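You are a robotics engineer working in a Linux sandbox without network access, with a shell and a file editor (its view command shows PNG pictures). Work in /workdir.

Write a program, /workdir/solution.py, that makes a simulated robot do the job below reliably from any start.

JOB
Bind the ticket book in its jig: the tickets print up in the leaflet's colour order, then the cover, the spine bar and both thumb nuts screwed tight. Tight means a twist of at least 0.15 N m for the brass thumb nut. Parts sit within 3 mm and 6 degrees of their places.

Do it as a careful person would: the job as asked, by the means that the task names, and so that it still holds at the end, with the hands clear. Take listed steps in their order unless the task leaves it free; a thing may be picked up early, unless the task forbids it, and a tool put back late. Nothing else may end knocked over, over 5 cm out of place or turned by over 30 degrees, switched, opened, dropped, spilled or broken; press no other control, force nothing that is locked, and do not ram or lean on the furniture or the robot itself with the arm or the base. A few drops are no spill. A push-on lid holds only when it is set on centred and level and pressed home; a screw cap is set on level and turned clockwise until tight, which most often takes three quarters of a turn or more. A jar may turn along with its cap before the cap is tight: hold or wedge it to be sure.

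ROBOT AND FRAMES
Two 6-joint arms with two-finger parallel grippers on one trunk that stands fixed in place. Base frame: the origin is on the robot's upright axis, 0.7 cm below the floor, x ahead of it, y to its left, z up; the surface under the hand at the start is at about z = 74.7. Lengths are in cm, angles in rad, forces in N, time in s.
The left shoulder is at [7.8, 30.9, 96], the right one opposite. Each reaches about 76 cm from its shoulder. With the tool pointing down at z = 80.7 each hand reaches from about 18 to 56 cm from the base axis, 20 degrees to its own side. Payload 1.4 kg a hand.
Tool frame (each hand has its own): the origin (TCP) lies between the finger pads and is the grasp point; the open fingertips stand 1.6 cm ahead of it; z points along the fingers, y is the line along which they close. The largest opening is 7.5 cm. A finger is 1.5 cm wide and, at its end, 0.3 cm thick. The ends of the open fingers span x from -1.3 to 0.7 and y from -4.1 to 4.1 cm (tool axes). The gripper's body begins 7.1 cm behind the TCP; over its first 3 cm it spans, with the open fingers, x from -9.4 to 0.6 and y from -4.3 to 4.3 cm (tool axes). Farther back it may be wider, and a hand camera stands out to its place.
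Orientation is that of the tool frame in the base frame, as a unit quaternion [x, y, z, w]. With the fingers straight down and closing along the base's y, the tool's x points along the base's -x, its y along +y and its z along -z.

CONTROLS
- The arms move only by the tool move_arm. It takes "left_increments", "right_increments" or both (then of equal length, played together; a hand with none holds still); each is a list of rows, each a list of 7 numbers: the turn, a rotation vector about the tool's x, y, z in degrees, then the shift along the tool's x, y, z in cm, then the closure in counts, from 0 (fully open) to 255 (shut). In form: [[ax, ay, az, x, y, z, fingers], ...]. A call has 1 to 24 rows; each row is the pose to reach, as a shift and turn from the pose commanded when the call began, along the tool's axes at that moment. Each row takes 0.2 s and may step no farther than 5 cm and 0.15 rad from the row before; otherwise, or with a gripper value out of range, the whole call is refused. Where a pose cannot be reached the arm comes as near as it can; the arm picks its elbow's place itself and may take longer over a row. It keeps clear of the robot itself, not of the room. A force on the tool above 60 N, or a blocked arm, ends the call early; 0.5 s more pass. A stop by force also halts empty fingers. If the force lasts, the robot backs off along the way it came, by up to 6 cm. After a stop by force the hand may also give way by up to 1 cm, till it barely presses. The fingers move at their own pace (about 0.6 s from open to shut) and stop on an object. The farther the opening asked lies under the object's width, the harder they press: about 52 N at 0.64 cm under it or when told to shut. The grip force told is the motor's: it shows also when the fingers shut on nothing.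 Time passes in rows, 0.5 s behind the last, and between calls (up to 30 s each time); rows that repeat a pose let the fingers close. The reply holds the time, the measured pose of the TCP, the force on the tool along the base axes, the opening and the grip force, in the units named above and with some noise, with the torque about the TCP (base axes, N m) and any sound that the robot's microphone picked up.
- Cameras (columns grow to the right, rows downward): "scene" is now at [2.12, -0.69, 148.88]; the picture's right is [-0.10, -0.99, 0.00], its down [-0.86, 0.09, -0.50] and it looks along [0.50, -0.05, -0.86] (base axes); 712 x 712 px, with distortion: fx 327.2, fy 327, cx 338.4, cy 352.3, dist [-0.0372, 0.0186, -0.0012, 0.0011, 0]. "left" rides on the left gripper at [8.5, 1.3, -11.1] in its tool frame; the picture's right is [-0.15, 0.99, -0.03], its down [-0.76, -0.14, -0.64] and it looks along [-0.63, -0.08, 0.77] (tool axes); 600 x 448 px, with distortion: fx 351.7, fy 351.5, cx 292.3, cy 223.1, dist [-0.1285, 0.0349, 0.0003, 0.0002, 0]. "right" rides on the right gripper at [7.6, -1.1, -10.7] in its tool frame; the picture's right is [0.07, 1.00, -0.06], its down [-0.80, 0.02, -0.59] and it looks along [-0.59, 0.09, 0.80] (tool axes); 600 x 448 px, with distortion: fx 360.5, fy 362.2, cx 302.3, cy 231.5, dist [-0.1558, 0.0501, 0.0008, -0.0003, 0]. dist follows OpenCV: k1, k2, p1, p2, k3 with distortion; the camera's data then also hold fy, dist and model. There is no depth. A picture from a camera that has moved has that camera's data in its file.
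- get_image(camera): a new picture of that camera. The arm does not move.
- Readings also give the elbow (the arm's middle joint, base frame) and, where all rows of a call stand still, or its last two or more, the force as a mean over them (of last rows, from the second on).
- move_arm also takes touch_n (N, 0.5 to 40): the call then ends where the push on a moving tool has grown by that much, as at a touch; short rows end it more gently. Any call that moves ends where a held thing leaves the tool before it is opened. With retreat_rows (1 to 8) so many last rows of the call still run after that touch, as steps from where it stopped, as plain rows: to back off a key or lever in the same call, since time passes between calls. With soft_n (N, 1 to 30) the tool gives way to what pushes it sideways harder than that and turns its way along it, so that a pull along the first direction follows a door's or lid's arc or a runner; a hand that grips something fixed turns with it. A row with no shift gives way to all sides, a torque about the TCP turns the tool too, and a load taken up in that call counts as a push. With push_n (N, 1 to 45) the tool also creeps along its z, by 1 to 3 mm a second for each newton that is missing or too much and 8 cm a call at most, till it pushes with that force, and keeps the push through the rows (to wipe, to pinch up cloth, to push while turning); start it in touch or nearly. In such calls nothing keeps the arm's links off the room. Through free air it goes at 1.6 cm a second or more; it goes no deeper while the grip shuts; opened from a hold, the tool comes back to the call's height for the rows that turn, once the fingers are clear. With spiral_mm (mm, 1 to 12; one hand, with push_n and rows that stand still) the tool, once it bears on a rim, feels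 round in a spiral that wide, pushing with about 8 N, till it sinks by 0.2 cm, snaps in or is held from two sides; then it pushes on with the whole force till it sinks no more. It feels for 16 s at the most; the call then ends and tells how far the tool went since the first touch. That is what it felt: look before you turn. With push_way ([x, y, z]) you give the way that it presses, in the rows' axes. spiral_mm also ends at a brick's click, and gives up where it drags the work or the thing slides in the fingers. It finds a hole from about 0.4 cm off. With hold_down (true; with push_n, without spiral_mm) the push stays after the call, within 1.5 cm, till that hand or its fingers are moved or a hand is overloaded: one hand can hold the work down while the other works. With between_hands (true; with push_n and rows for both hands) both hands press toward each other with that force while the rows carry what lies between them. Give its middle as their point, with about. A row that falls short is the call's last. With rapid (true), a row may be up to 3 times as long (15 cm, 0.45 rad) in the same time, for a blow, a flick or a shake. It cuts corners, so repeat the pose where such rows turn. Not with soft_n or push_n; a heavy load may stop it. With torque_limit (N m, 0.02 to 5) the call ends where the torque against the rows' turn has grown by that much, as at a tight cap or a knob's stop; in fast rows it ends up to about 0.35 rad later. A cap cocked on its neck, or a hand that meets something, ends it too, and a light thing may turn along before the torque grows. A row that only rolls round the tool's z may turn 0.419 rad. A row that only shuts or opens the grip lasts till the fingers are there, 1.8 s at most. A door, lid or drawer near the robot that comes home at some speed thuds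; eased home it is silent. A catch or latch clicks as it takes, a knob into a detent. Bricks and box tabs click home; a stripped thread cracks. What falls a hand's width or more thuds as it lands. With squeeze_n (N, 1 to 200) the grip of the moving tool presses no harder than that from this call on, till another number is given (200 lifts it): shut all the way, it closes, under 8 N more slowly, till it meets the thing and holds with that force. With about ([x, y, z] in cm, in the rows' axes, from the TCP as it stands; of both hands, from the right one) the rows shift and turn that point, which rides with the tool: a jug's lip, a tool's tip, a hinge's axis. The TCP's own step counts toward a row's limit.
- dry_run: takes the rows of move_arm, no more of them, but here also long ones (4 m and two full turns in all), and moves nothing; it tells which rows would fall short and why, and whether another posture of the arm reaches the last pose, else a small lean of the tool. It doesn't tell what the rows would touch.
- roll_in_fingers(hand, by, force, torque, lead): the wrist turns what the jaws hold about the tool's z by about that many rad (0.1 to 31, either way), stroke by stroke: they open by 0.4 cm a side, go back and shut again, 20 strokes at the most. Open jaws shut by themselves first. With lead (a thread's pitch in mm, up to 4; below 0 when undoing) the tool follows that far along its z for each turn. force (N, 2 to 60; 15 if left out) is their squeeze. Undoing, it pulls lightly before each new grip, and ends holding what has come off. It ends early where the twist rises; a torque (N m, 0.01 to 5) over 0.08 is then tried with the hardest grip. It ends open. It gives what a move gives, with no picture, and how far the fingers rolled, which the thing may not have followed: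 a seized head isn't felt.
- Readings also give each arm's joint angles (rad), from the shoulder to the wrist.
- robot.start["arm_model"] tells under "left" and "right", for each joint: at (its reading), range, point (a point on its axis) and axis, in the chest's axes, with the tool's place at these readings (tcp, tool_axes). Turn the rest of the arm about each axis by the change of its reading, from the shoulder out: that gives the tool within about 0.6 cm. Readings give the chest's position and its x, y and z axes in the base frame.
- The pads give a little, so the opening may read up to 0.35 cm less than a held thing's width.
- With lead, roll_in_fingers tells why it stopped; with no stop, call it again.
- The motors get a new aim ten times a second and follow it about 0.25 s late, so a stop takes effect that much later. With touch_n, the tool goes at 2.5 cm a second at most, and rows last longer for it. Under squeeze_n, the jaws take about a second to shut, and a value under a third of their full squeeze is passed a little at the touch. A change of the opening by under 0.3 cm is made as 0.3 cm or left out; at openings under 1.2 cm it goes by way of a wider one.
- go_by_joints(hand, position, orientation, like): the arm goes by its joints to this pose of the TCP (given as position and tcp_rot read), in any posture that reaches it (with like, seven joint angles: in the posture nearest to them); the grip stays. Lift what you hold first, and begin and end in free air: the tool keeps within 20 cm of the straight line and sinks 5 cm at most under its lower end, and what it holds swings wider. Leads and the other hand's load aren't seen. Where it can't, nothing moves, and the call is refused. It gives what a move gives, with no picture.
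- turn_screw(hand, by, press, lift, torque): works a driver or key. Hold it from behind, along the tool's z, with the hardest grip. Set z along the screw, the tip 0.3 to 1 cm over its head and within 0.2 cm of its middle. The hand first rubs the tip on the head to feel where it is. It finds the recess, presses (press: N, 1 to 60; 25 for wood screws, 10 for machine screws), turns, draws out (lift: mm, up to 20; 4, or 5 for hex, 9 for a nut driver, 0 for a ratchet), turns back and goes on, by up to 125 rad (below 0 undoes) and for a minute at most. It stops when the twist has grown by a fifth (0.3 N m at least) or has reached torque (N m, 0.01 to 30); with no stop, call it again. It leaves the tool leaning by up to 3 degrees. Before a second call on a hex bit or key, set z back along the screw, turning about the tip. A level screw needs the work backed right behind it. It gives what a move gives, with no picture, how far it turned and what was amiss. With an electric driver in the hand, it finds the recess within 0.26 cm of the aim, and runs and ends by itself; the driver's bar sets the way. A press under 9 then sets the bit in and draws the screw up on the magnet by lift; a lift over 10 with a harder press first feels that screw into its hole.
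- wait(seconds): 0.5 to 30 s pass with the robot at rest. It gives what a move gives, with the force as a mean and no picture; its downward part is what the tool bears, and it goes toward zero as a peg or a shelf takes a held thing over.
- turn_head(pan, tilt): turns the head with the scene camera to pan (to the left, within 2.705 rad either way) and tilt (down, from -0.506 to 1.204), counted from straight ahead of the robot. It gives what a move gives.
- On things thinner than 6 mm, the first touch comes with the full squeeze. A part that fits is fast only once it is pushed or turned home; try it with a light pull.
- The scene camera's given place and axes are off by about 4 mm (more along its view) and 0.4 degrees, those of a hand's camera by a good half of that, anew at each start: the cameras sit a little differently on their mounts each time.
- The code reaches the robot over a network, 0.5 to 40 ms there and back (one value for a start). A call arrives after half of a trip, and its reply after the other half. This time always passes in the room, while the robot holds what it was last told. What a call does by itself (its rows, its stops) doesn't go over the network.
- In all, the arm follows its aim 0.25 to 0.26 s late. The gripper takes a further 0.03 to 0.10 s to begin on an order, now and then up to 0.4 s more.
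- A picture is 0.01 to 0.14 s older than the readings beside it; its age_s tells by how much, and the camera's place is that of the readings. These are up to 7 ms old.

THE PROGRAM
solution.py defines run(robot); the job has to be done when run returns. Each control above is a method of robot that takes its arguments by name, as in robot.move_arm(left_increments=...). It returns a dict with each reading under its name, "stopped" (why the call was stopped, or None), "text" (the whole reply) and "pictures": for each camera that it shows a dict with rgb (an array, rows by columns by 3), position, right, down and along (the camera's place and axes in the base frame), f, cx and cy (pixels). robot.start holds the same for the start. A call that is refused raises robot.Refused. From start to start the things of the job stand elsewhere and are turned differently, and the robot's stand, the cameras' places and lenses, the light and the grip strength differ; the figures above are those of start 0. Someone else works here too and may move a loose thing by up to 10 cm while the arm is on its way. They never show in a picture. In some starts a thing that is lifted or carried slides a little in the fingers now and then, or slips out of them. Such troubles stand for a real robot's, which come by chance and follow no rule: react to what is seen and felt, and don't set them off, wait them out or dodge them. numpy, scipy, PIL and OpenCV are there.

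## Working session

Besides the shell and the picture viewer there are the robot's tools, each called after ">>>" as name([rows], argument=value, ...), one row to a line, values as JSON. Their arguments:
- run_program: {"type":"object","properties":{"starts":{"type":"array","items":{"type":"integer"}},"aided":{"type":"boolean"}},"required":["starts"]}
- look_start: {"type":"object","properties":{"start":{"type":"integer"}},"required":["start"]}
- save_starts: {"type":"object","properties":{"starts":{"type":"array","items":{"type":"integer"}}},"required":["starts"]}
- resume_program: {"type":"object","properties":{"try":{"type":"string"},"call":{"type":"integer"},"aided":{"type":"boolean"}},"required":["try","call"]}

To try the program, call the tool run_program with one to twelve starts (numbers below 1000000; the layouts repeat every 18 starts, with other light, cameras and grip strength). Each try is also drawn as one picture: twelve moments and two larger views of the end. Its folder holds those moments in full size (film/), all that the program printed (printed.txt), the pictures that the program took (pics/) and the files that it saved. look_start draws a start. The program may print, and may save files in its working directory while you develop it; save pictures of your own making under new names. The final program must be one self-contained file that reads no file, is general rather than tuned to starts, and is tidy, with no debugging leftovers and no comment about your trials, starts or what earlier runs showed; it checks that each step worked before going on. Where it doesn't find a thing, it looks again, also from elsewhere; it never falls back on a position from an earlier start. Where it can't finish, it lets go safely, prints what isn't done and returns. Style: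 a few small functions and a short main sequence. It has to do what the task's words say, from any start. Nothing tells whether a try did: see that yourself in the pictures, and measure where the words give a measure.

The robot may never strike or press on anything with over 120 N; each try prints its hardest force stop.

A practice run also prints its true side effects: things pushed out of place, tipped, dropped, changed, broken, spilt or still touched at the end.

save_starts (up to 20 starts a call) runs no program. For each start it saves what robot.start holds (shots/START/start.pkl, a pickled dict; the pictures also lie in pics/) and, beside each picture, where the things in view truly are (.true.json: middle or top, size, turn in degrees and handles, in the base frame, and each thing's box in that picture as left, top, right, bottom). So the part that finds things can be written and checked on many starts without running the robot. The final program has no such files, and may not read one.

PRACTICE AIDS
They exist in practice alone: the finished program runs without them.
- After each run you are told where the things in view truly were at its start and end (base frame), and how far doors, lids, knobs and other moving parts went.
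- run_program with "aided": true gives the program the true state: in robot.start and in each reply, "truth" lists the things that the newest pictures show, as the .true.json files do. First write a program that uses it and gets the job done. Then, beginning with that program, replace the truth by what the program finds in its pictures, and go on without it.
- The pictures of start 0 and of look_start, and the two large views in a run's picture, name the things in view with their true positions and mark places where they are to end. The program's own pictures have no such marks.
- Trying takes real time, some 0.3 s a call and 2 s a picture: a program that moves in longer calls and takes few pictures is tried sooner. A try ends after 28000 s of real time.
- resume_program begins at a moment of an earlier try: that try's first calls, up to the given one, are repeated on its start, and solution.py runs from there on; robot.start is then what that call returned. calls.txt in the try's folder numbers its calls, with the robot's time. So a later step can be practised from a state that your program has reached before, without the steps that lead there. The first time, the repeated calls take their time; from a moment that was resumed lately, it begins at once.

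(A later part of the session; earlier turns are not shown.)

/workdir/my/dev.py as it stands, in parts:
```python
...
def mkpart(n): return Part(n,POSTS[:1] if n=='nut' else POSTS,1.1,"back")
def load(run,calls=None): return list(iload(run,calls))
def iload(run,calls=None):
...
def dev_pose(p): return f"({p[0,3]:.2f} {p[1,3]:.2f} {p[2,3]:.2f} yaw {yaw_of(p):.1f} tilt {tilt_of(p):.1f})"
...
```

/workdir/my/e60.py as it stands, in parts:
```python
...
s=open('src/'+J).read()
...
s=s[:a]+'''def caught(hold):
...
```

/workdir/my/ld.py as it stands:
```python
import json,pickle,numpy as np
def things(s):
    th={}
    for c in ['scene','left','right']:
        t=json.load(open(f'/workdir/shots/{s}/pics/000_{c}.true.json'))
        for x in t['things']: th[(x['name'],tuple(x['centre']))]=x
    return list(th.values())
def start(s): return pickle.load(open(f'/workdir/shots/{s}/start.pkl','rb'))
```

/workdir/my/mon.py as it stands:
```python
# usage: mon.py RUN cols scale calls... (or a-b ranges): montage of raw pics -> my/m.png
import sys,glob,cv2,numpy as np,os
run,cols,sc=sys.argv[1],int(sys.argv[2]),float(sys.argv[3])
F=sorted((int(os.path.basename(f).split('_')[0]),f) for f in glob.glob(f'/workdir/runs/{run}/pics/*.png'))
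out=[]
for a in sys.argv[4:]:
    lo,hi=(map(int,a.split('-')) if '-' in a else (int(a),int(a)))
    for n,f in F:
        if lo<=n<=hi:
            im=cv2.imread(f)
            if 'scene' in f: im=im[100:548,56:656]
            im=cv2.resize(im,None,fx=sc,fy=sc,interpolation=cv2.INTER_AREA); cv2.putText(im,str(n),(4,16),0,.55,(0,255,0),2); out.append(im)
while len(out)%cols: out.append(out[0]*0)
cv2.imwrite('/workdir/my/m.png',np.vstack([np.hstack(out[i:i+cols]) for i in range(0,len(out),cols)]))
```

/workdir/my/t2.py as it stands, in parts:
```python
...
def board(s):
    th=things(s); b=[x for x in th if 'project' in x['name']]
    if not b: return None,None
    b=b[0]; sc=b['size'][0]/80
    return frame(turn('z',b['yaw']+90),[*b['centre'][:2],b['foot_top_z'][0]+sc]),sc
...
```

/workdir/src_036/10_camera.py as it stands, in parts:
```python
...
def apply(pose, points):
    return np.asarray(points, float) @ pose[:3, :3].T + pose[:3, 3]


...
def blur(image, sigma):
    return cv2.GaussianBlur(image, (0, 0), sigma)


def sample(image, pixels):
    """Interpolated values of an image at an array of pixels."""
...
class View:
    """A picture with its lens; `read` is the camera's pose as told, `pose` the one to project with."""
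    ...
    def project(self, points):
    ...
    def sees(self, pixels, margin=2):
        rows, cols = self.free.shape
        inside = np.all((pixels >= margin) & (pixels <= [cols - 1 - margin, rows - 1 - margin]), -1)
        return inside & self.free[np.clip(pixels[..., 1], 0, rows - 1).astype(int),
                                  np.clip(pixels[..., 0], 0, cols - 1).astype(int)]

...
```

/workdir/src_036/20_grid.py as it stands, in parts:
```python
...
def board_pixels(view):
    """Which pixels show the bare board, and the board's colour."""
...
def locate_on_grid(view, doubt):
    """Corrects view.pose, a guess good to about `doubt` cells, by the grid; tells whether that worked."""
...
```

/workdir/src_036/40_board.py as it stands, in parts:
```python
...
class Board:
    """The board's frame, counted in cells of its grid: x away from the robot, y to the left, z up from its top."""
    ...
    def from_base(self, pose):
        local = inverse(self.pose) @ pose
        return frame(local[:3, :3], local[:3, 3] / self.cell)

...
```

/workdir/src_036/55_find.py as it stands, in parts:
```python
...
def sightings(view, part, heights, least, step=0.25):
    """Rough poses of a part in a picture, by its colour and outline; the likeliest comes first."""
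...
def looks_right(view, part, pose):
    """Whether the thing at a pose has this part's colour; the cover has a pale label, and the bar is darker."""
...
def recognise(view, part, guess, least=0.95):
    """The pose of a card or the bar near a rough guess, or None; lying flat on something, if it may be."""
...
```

View /workdir/my/m66.png

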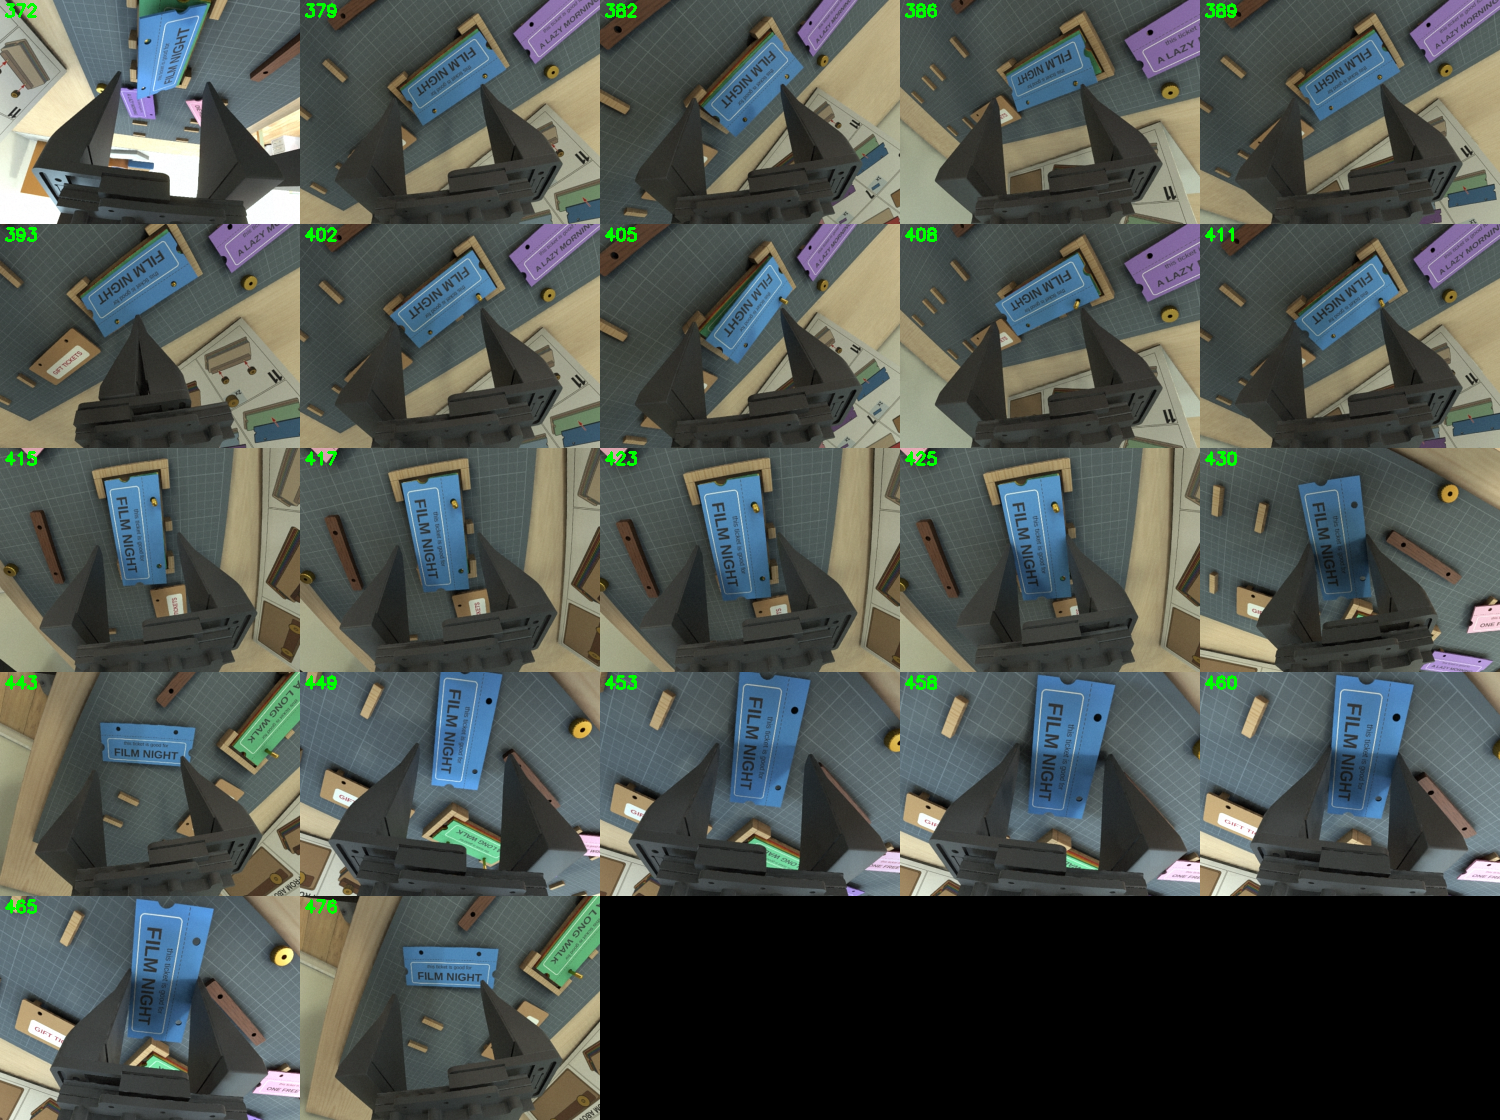

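View /workdir/my/m.png

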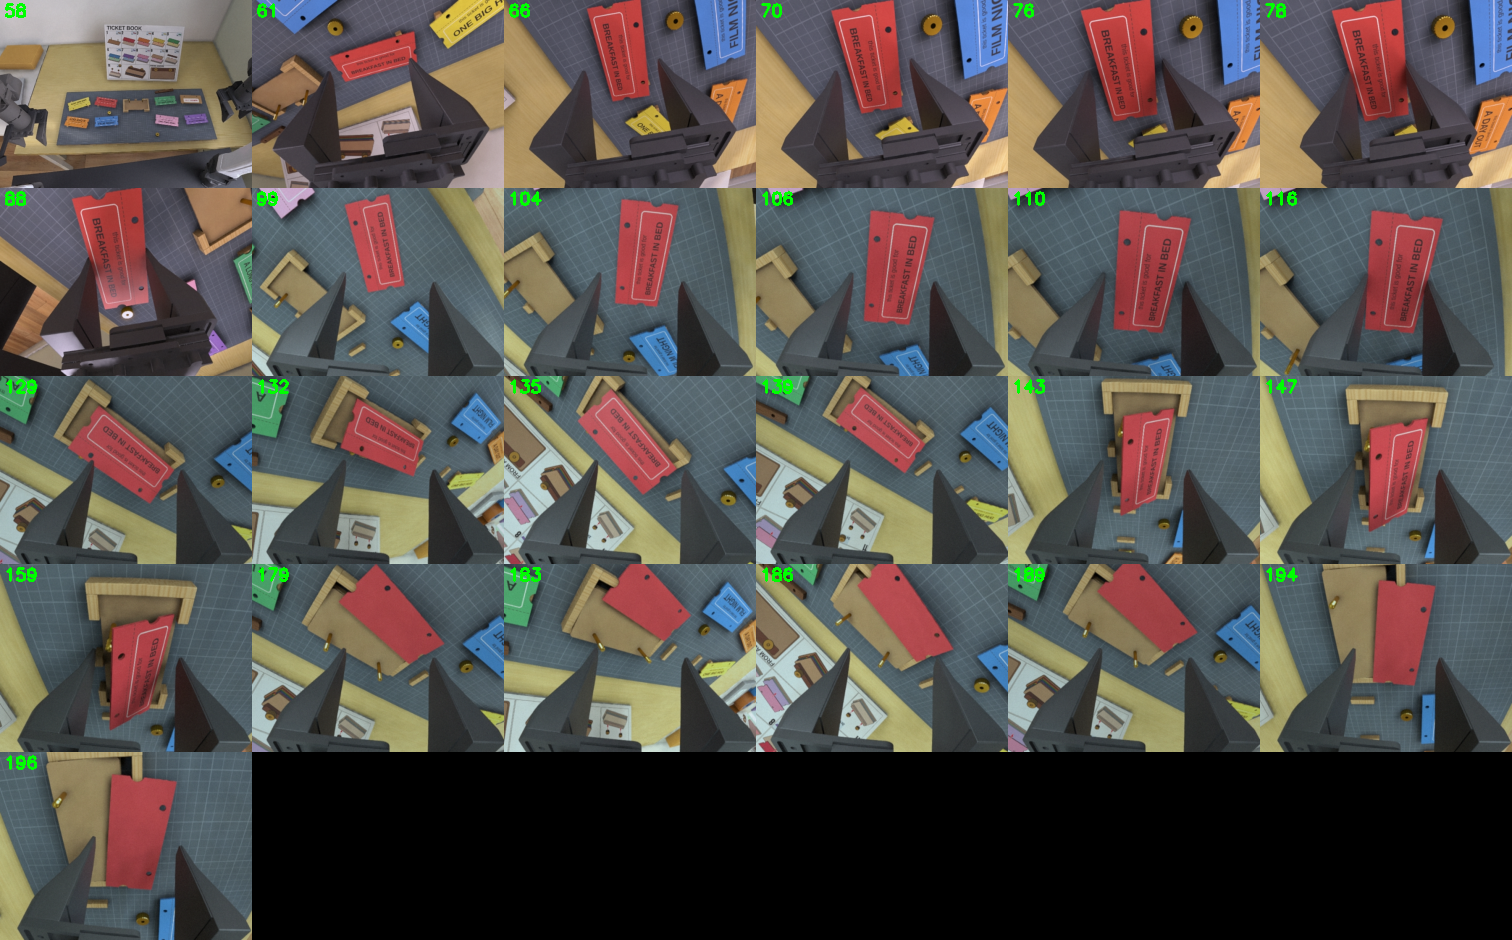

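```bash
cd /workdir; cat my/dev.py; ls my | grep -v '^e[0-9]\|^t[0-9]\|png$' | tr '\n' ' '; cat runs/036_start66/pics/476_left.json | head -c 600; ls runs/036_start66; cat my/devtail.py
```

```text
import sys,os,pickle,time,glob; sys.path.insert(0,'/workdir/my')
from ld import *; from plot import *
DEV={}
def dev(*a): print(*a)
for f in sorted(glob.glob('/workdir/src/*.py')): exec(open(f).read())
np.set_printoptions(precision=2,suppress=True,linewidth=200)
def all_things(s):
    th={}
    for k in map(int,os.listdir('/workdir/shots')):
        if k%18==s%18:
            for x in things(k): th.setdefault((x['name'],round(x['centre'][1]/4) if 'nut' in x['name'] else 0),x)
    return list(th.values())
def true_board(s):
    b=[x for x in all_things(s) if 'project' in x['name']]
    if not b: return None
    b=b[0]; sc=b['size'][0]/80
    return Board(*b['centre'][:2],b['foot_top_z'][0]+sc,b['yaw']+90,sc)
SH=sorted(map(int,os.listdir('/workdir/shots')))
def short(x):
    n=x['name'].split(); return n[0] if 'gift' in n else n[-1]
def mkpart(n): return Part(n,POSTS[:1] if n=='nut' else POSTS,1.1,"back")
def load(run,calls=None): return list(iload(run,calls))
def iload(run,calls=None):
    L=pickle.load(open(f'/workdir/runs/{run}/log.pkl','rb'))['views']; out=[]
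    pics={}
    for f in glob.glob(f'/workdir/runs/{run}/pics/*[0-9]_[lr]*t.json'):
        pics[tuple(np.round(json.load(open(f))['position'],2))]=f[:-4]+'png'
    for r in L:
        f=pics.get(tuple(np.round(r['pic']['position'],2)))
        if f is None or (calls and r['call'] not in calls): continue
        v=View(dict(r['pic'],rgb=cv2.imread(f)[...,::-1])); a=Arm.__new__(Arm); a.mount=r['mount']; a.opening=r['opening']; a.hide_gripper(v); v.pose=r['pose']; v.board_colour=r['colour']; v.r=r; v.file=f; yield v
def dev_pose(p): return f"({p[0,3]:.2f} {p[1,3]:.2f} {p[2,3]:.2f} yaw {yaw_of(p):.1f} tilt {tilt_of(p):.1f})"
def deg(tw): return np.r_[tw[:3], np.degrees(tw[3:])]
def dev_mark(*a): pass
base0.py base1.py brief.py col.pkl const0.py crop.py dev.py devlib.py devtail.py ed1.py exp.sh final.sh final_033.py final_036.py fit_new.pkl fit_old.pkl fitset.pkl kin.py last.sh ld.py mon.py mont.py plot.py see.py src_before_ctx5 sum.sh track.py tru.py v008.pkl x1.py x2.py x3.py x4.py {"position": [29.51, 4.97, 96.4], "right": [0.8318, 0.5547, 0.0166], "down": [0.4681, -0.7173, 0.5162], "along": [0.2983, -0.4217, -0.8563], "f": 346.3, "cx": 293.1, "cy": 227.4, "fy": 346.2, "dist": [-0.139, 0.0434, 0.0008, 0.0005, 0], "model": "radial", "age_s": 0.037}calls.txt
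film
film.png
pics
printed.txt
solution.py


real_run, real_parts = run, parts_in_order
def dev_ready(bench):
    c = pickle.load(open(f"/workdir/runs/{DEV['resume']}/cal.pkl", "rb"))
    bench.order, bench.leaflet, bench.board = c["order"], c["leaflet"], Board(*c["board"])
    for a, (b, a.mount, a.offsets, a.kicks) in zip(bench.arms, c["arms"]):
        a.board = Board(*b); a.closure = int(255 * (1 - a.opening / 7.5)); a.rest()
    bench.look()
def run(robot):
    global parts_in_order
    spy = dev_start(robot)
    if DEV.get("resume"):
        spy.start = dict(spy.wait(seconds=0.5)); spy.start["pictures"] = spy.get_image(camera="scene")["pictures"]
        Bench.get_ready = dev_ready
    def parts_in_order(c):
        class Rest(list):
            def __getitem__(self, i): return parts[i] if i < 0 else list.__getitem__(self, i)
        parts = real_parts(c)
        return Rest(parts[DEV.get("first", 0):])
    try: real_run(spy)
    except Exception:
        import traceback; dev(traceback.format_exc())
    finally: dev_end()
```

```bash
cd /workdir; cat >> my/dev.py <<'EOF'
def raw(run,call,board,opening=7.5):
    f=glob.glob(f'/workdir/runs/{run}/pics/{call:03d}_*.json')[0]; hand=f.split('_')[-1][:-5]
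    v=View(dict(json.load(open(f)),rgb=cv2.imread(f[:-4]+'png')[...,::-1]))
    if hand!='scene':
        R={'left':([8.5,1.3,-11.1],[[-0.15,0.99,-0.03],[-0.76,-0.14,-0.64],[-0.63,-0.08,0.77]]),'right':([7.6,-1.1,-10.7],[[0.07,1,-0.06],[-0.8,0.02,-0.59],[-0.59,0.09,0.8]])}[hand]
        v0=View(dict(json.load(open(f'/workdir/runs/{run}/pics/000_{hand}.json')),rgb=v.rgb))
        v.free=blur(v.rgb.max(2).astype(np.float32),2)>0
        v.free[330:]=False
    v.pose=board.from_base(v.read); v.placed=hand!='scene' and locate_on_grid(v,2.0)
    if hand=='scene': v.bare,v.board_colour=board_pixels(v)
    return v
EOF
cat > my/t54.py <<'EOF'
from dev import *
B=Board(39.9,12.3,75.85,4,0.95); p=mkpart('blue')
for c in (443,476,513,548,583,618):
    v=raw('036_start66',c,B)
    for g in sightings(v,p,(0.7,2.7),0.3)[:1]:
        P=recognise(v,p,g,1.12); print(c,v.placed,dev_pose(g),v.fits[0],P is not None and dev_pose(P))
EOF
cd my; python3 t54.py; head -30 x1.py x2.py x3.py x4.py
```

```text
443 True (-7.00 -12.00 0.70 yaw 120.0 tilt 0.0) [0.93 0.7  1.3  0.8  1.46 1.46 1.46 1.46 0.84 0.88] (-7.03 -11.97 0.92 yaw 120.0 tilt 7.0)
476 True (-7.00 -11.75 0.70 yaw 120.0 tilt 0.0) [0.97 0.72 1.24 0.75 1.46 1.46 1.46 1.46 0.88 0.88] (-7.08 -11.80 0.92 yaw 120.2 tilt 6.8)
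513 True (-7.00 -12.00 0.70 yaw 120.0 tilt 0.0) [0.87 0.71 1.26 0.79 1.46 1.46 1.46 1.46 0.89 0.89] (-7.15 -11.99 0.92 yaw 119.9 tilt 7.0)
548 True (-7.00 -11.75 0.70 yaw 120.0 tilt 0.0) [0.87 0.7  1.29 0.8  1.46 1.46 1.46 1.46 0.88 0.86] (-7.17 -11.87 0.92 yaw 119.9 tilt 6.8)
583 True (-6.75 -11.75 0.70 yaw 120.0 tilt 0.0) [0.9  0.67 1.29 0.79 1.47 1.47 1.47 1.47 0.82 0.79] (-7.04 -11.86 0.94 yaw 120.1 tilt 7.1)
618 True (-6.75 -11.75 0.70 yaw 120.0 tilt 0.0) [0.91 0.69 1.29 0.77 1.47 1.47 1.47 1.47 0.82 0.87] (-6.97 -11.86 0.92 yaw 120.0 tilt 7.0)
==> x1.py <==
MOST_MOVES = 3
_play = Arm.play
def play(self, path, **o):
    r = _play(self, path, **o)
    dev("   play", self.hand, len(path), "cmd-q", ((path[-1] - self.q) * 1000).round(0), self.q)
    return r
Arm.play = play

==> x2.py <==

_land, _send = land, Arm.send
def land(bench):
    part = bench.hold.part
    if not part.is_card and not getattr(part, "dropped", 0):
        part.dropped = 1
        hold = bench.hold; arm = hold.arm
        rng = np.random.default_rng(int(abs(arm.q[0]) * 1e6))
        _, goal = finish(bench, part, arm, hold.held)
        real, rows = arm.robot.move_arm, []
        arm.play, play = (lambda path, **o: rows.extend(path)), arm.play
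        arm.travel(hold.tool_for(goal, 1.6)); del arm.play
        left = [int(len(rows) * rng.uniform(0.3, 1.0)) - 1]
        dev("DROP at row", left[0], "of", len(rows))
        class R:
            def __getattr__(s, n): return getattr(bench.robot, n)
            def move_arm(s, **k):
                for row in k[arm.hand + "_increments"]:
                    left[0] -= 1
                    if left[0] < 0: row[6] = arm.closure = 160
                return real(**k)
        arm.robot = R()
        try: arm.travel(hold.tool_for(goal, 1.6))
        finally: arm.robot = bench.robot
        raise Trouble("dropped on purpose")
    return _land(bench)

==> x3.py <==

_fit_on = fit_on
def fit_on(bench, part):
    part.was_at_book = part.kind == "bar"
    return _fit_on(bench, part)

==> x4.py <==

_land = land
def land(bench):
    goal = _land(bench)
    hold = bench.hold; arm = hold.arm
    if hold.part.kind == "nut" and hold.part.posts[0, 1] < 0:
        start = arm.tool()
        arm.settle(shifted(start, z=0.65), HOVER, tries=4)
        arm.look(); dev("LIFTED", deg(twist_between(start, arm.tool())))
    return goal
```

```bash
cd /workdir; python3 my/mon.py 036_start66 3 0.8 337 350 362 364 366 372; sed -n 360,374p runs/036_start66/calls.txt | tr '\n' ';'
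```

```text
360 378.4 s go_by_joints;361 380.1 s move_arm;362 381.5 s move_arm;363 382.2 s go_by_joints;364 382.3 s get_image;365 384.4 s move_arm;366 385.2 s go_by_joints;367 385.2 s get_image;368 388.0 s move_arm;369 388.7 s go_by_joints;370 388.8 s get_image;371 390.9 s move_arm;372 391.7 s go_by_joints;373 391.7 s get_image;374 394.4 s move_arm;
```

View /workdir/my/m.png

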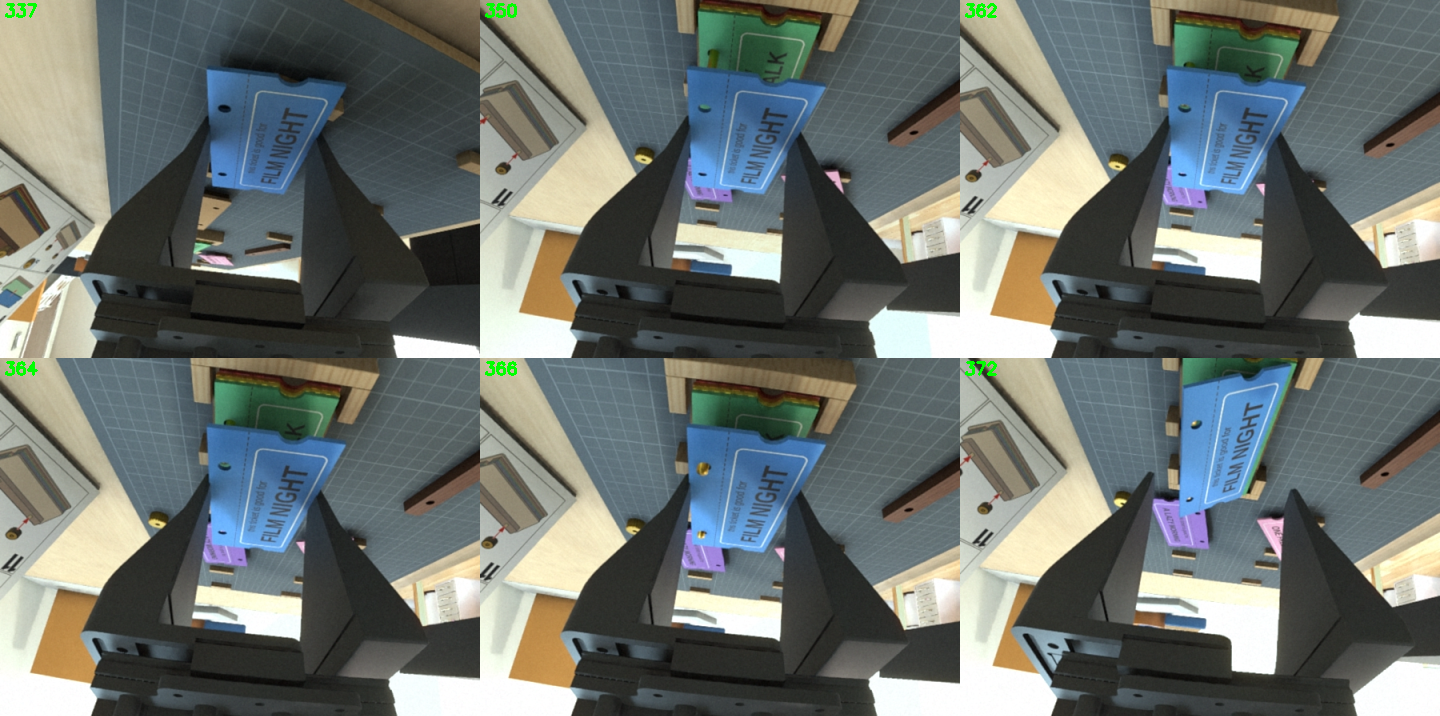

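```bash
cd /workdir; python3 my/mon.py 036_start58 4 0.6 139 147 159 179 194-260
```

```text
(no output)
```

View /workdir/my/m.png

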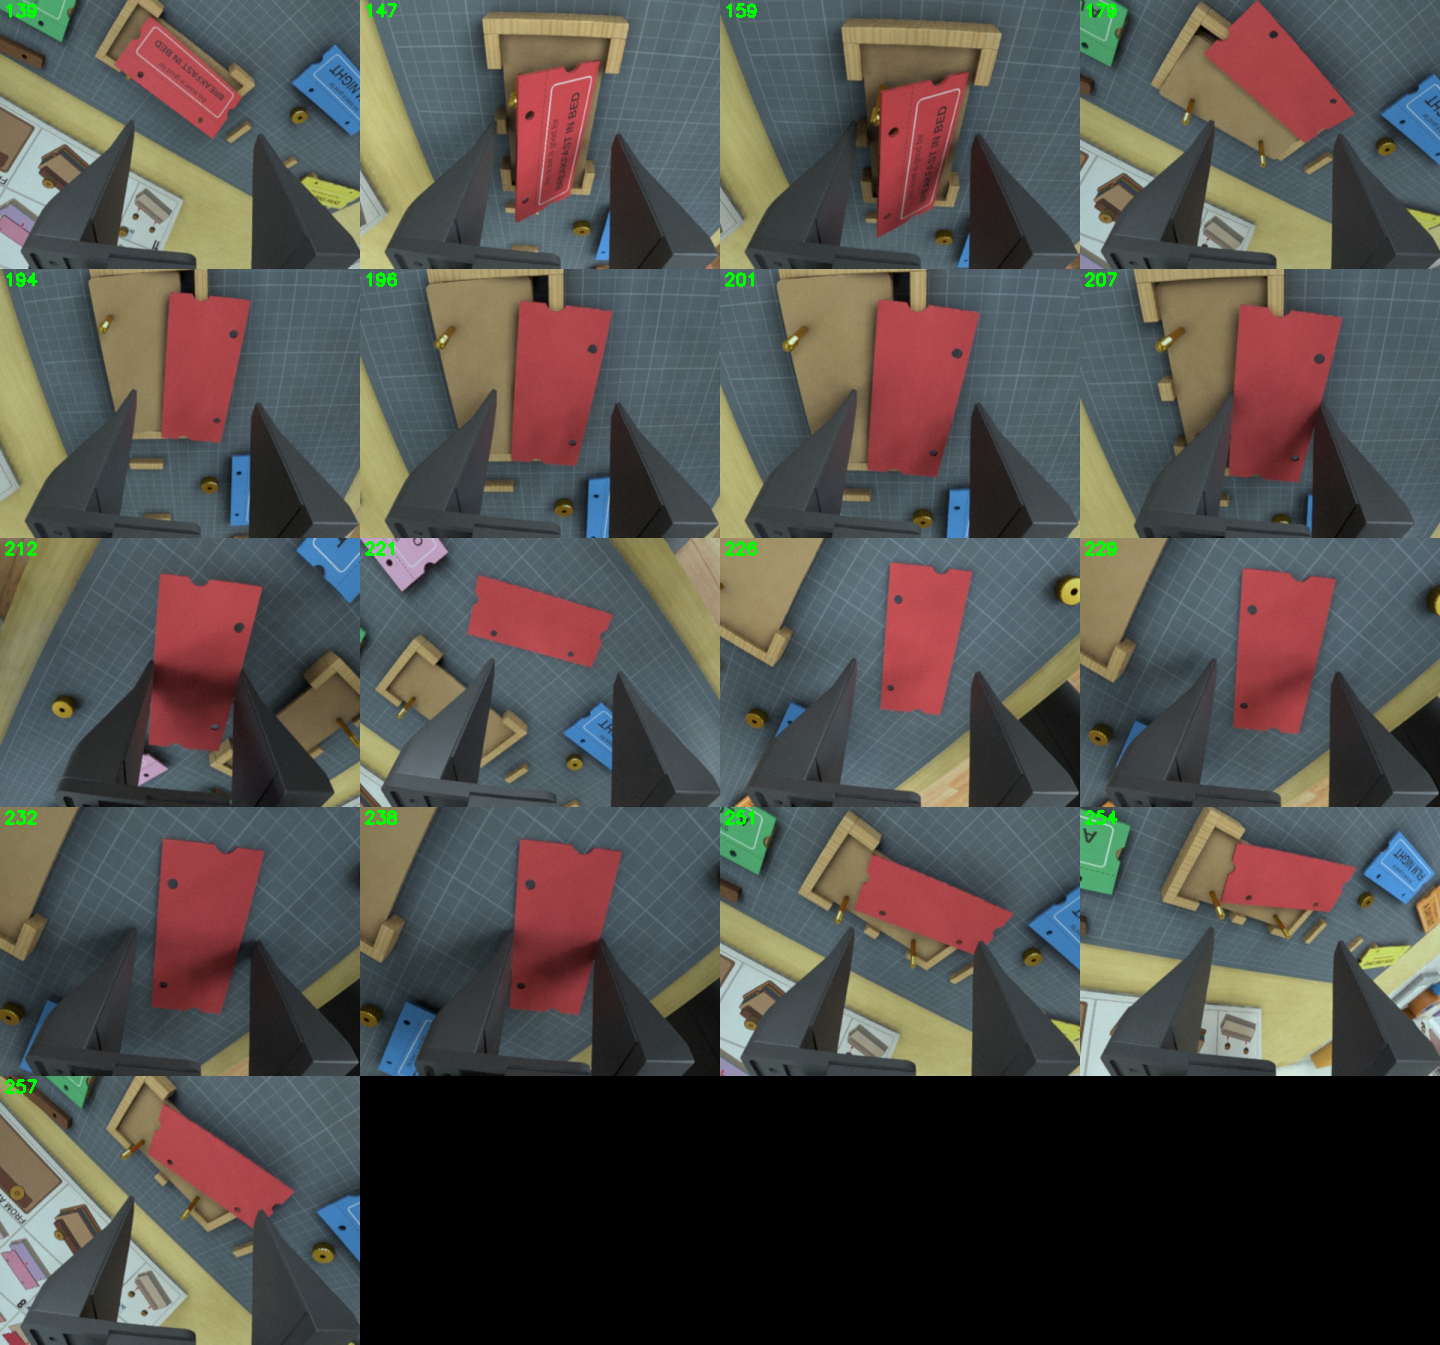

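```bash
cd /workdir/my; cat > t55.py <<'EOF'
from dev import *
import collections
Z=np.array([[x,y,0] for x in np.linspace(-1.6,0.1,7) for y in np.linspace(-3.8,3.8,30)])
def detail(v,P):
    px=v.project(apply(P,Z)); s=v.sees(px)
    if s.sum()<20: return np.nan
    g=v.log.mean(2); return np.percentile(abs(sample(blur(g,1.0)-blur(g,3),px[s])),75)
B=Board(43.1,-8.5,75.2,-6,1.0); p=mkpart('red')
for c in (99,104,139,179,183,186,189,194,196,221,226,229,251,254,257):
    v=raw('036_start58',c,B)
    for g in sightings(v,p,(0.7,1.9),0.3)[:1]:
        P=recognise(v,p,g,1.0); print(c,v.placed,P is not None and (dev_pose(P),round(float(detail(v,P)),4)))
S=collections.defaultdict(list)
for r in sorted(glob.glob('/workdir/runs/03[0-5]_*/log.pkl')):
    run=r.split('/')[-2]
    for v in iload(run):
        if v.r['opening']<7.3: continue
        for n,P in v.r['marks'][:1]:
            if n not in('nut','bar'):
                p=mkpart(n)
                if looks_right(v,p,P): S[n].append((float(detail(v,P)),run,v.r['call']))
for n,l in S.items():
    l=sorted(x for x in l if x[0]==x[0]); print(n,len(l),[(round(a,3),b,c) for a,b,c in l[:3]],round(l[len(l)//2][0],3))
EOF
time python3 t55.py
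```

```text
99 True ('(-7.04 0.32 0.20 yaw -29.4 tilt 0.0)', 0.052)
104 True ('(-7.05 0.32 0.20 yaw -29.4 tilt 0.0)', 0.0558)
139 True ('(4.79 0.88 3.00 yaw -2.9 tilt 36.1)', 0.0481)
179 True ('(1.85 1.23 1.74 yaw 172.3 tilt 0.2)', 0.0084)
183 True ('(1.86 1.23 1.73 yaw 172.3 tilt 0.3)', 0.0089)
186 True ('(1.88 1.26 1.69 yaw 172.6 tilt 0.5)', 0.0072)
189 True ('(1.85 1.24 1.74 yaw 172.3 tilt 0.1)', 0.0081)
194 True ('(1.87 1.24 1.74 yaw 172.2 tilt 0.2)', 0.0081)
196 True ('(1.87 1.23 1.76 yaw 172.2 tilt 0.2)', 0.0078)
221 True ('(-7.23 -0.11 0.20 yaw 30.3 tilt 0.0)', 0.0083)
226 True ('(-7.23 -0.11 0.20 yaw 30.3 tilt 0.0)', 0.0079)
229 True ('(-7.22 -0.11 0.20 yaw 30.3 tilt 0.0)', 0.0104)
251 True ('(3.04 2.30 1.59 yaw 17.6 tilt 3.3)', 0.0078)
254 True ('(3.01 2.21 1.69 yaw 17.5 tilt 2.7)', 0.0074)
257 True ('(3.02 2.28 1.60 yaw 18.2 tilt 3.9)', 0.008)
red 30 [(0.043, '030_start32', 80), (0.043, '030_start32', 53), (0.046, '030_start30', 53)] 0.069
orange 55 [(0.016, '034_start53', 139), (0.017, '034_start53', 244), (0.021, '034_start53', 136)] 0.146
yellow 30 [(0.108, '032_start40', 213), (0.123, '030_start32', 176), (0.124, '032_start37', 148)] 0.166
green 44 [(0.079, '030_start28', 227), (0.08, '030_start28', 197), (0.082, '030_start32', 220)] 0.102
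blue 34 [(0.12, '030_start17', 299), (0.122, '030_start32', 258), (0.124, '030_start28', 274)] 0.159
purple 53 [(0.036, '030_start13', 365), (0.074, '032_start41', 382), (0.074, '032_start37', 317)] 0.1
pink 32 [(0.045, '030_start13', 431), (0.048, '030_start13', 425), (0.081, '030_start13', 434)] 0.122
cover 54 [(0.041, '030_start20', 424), (0.042, '030_start30', 375), (0.047, '030_start30', 404)] 0.079
real	2m2.646s
user	1m51.709s
sys	0m5.137s
```

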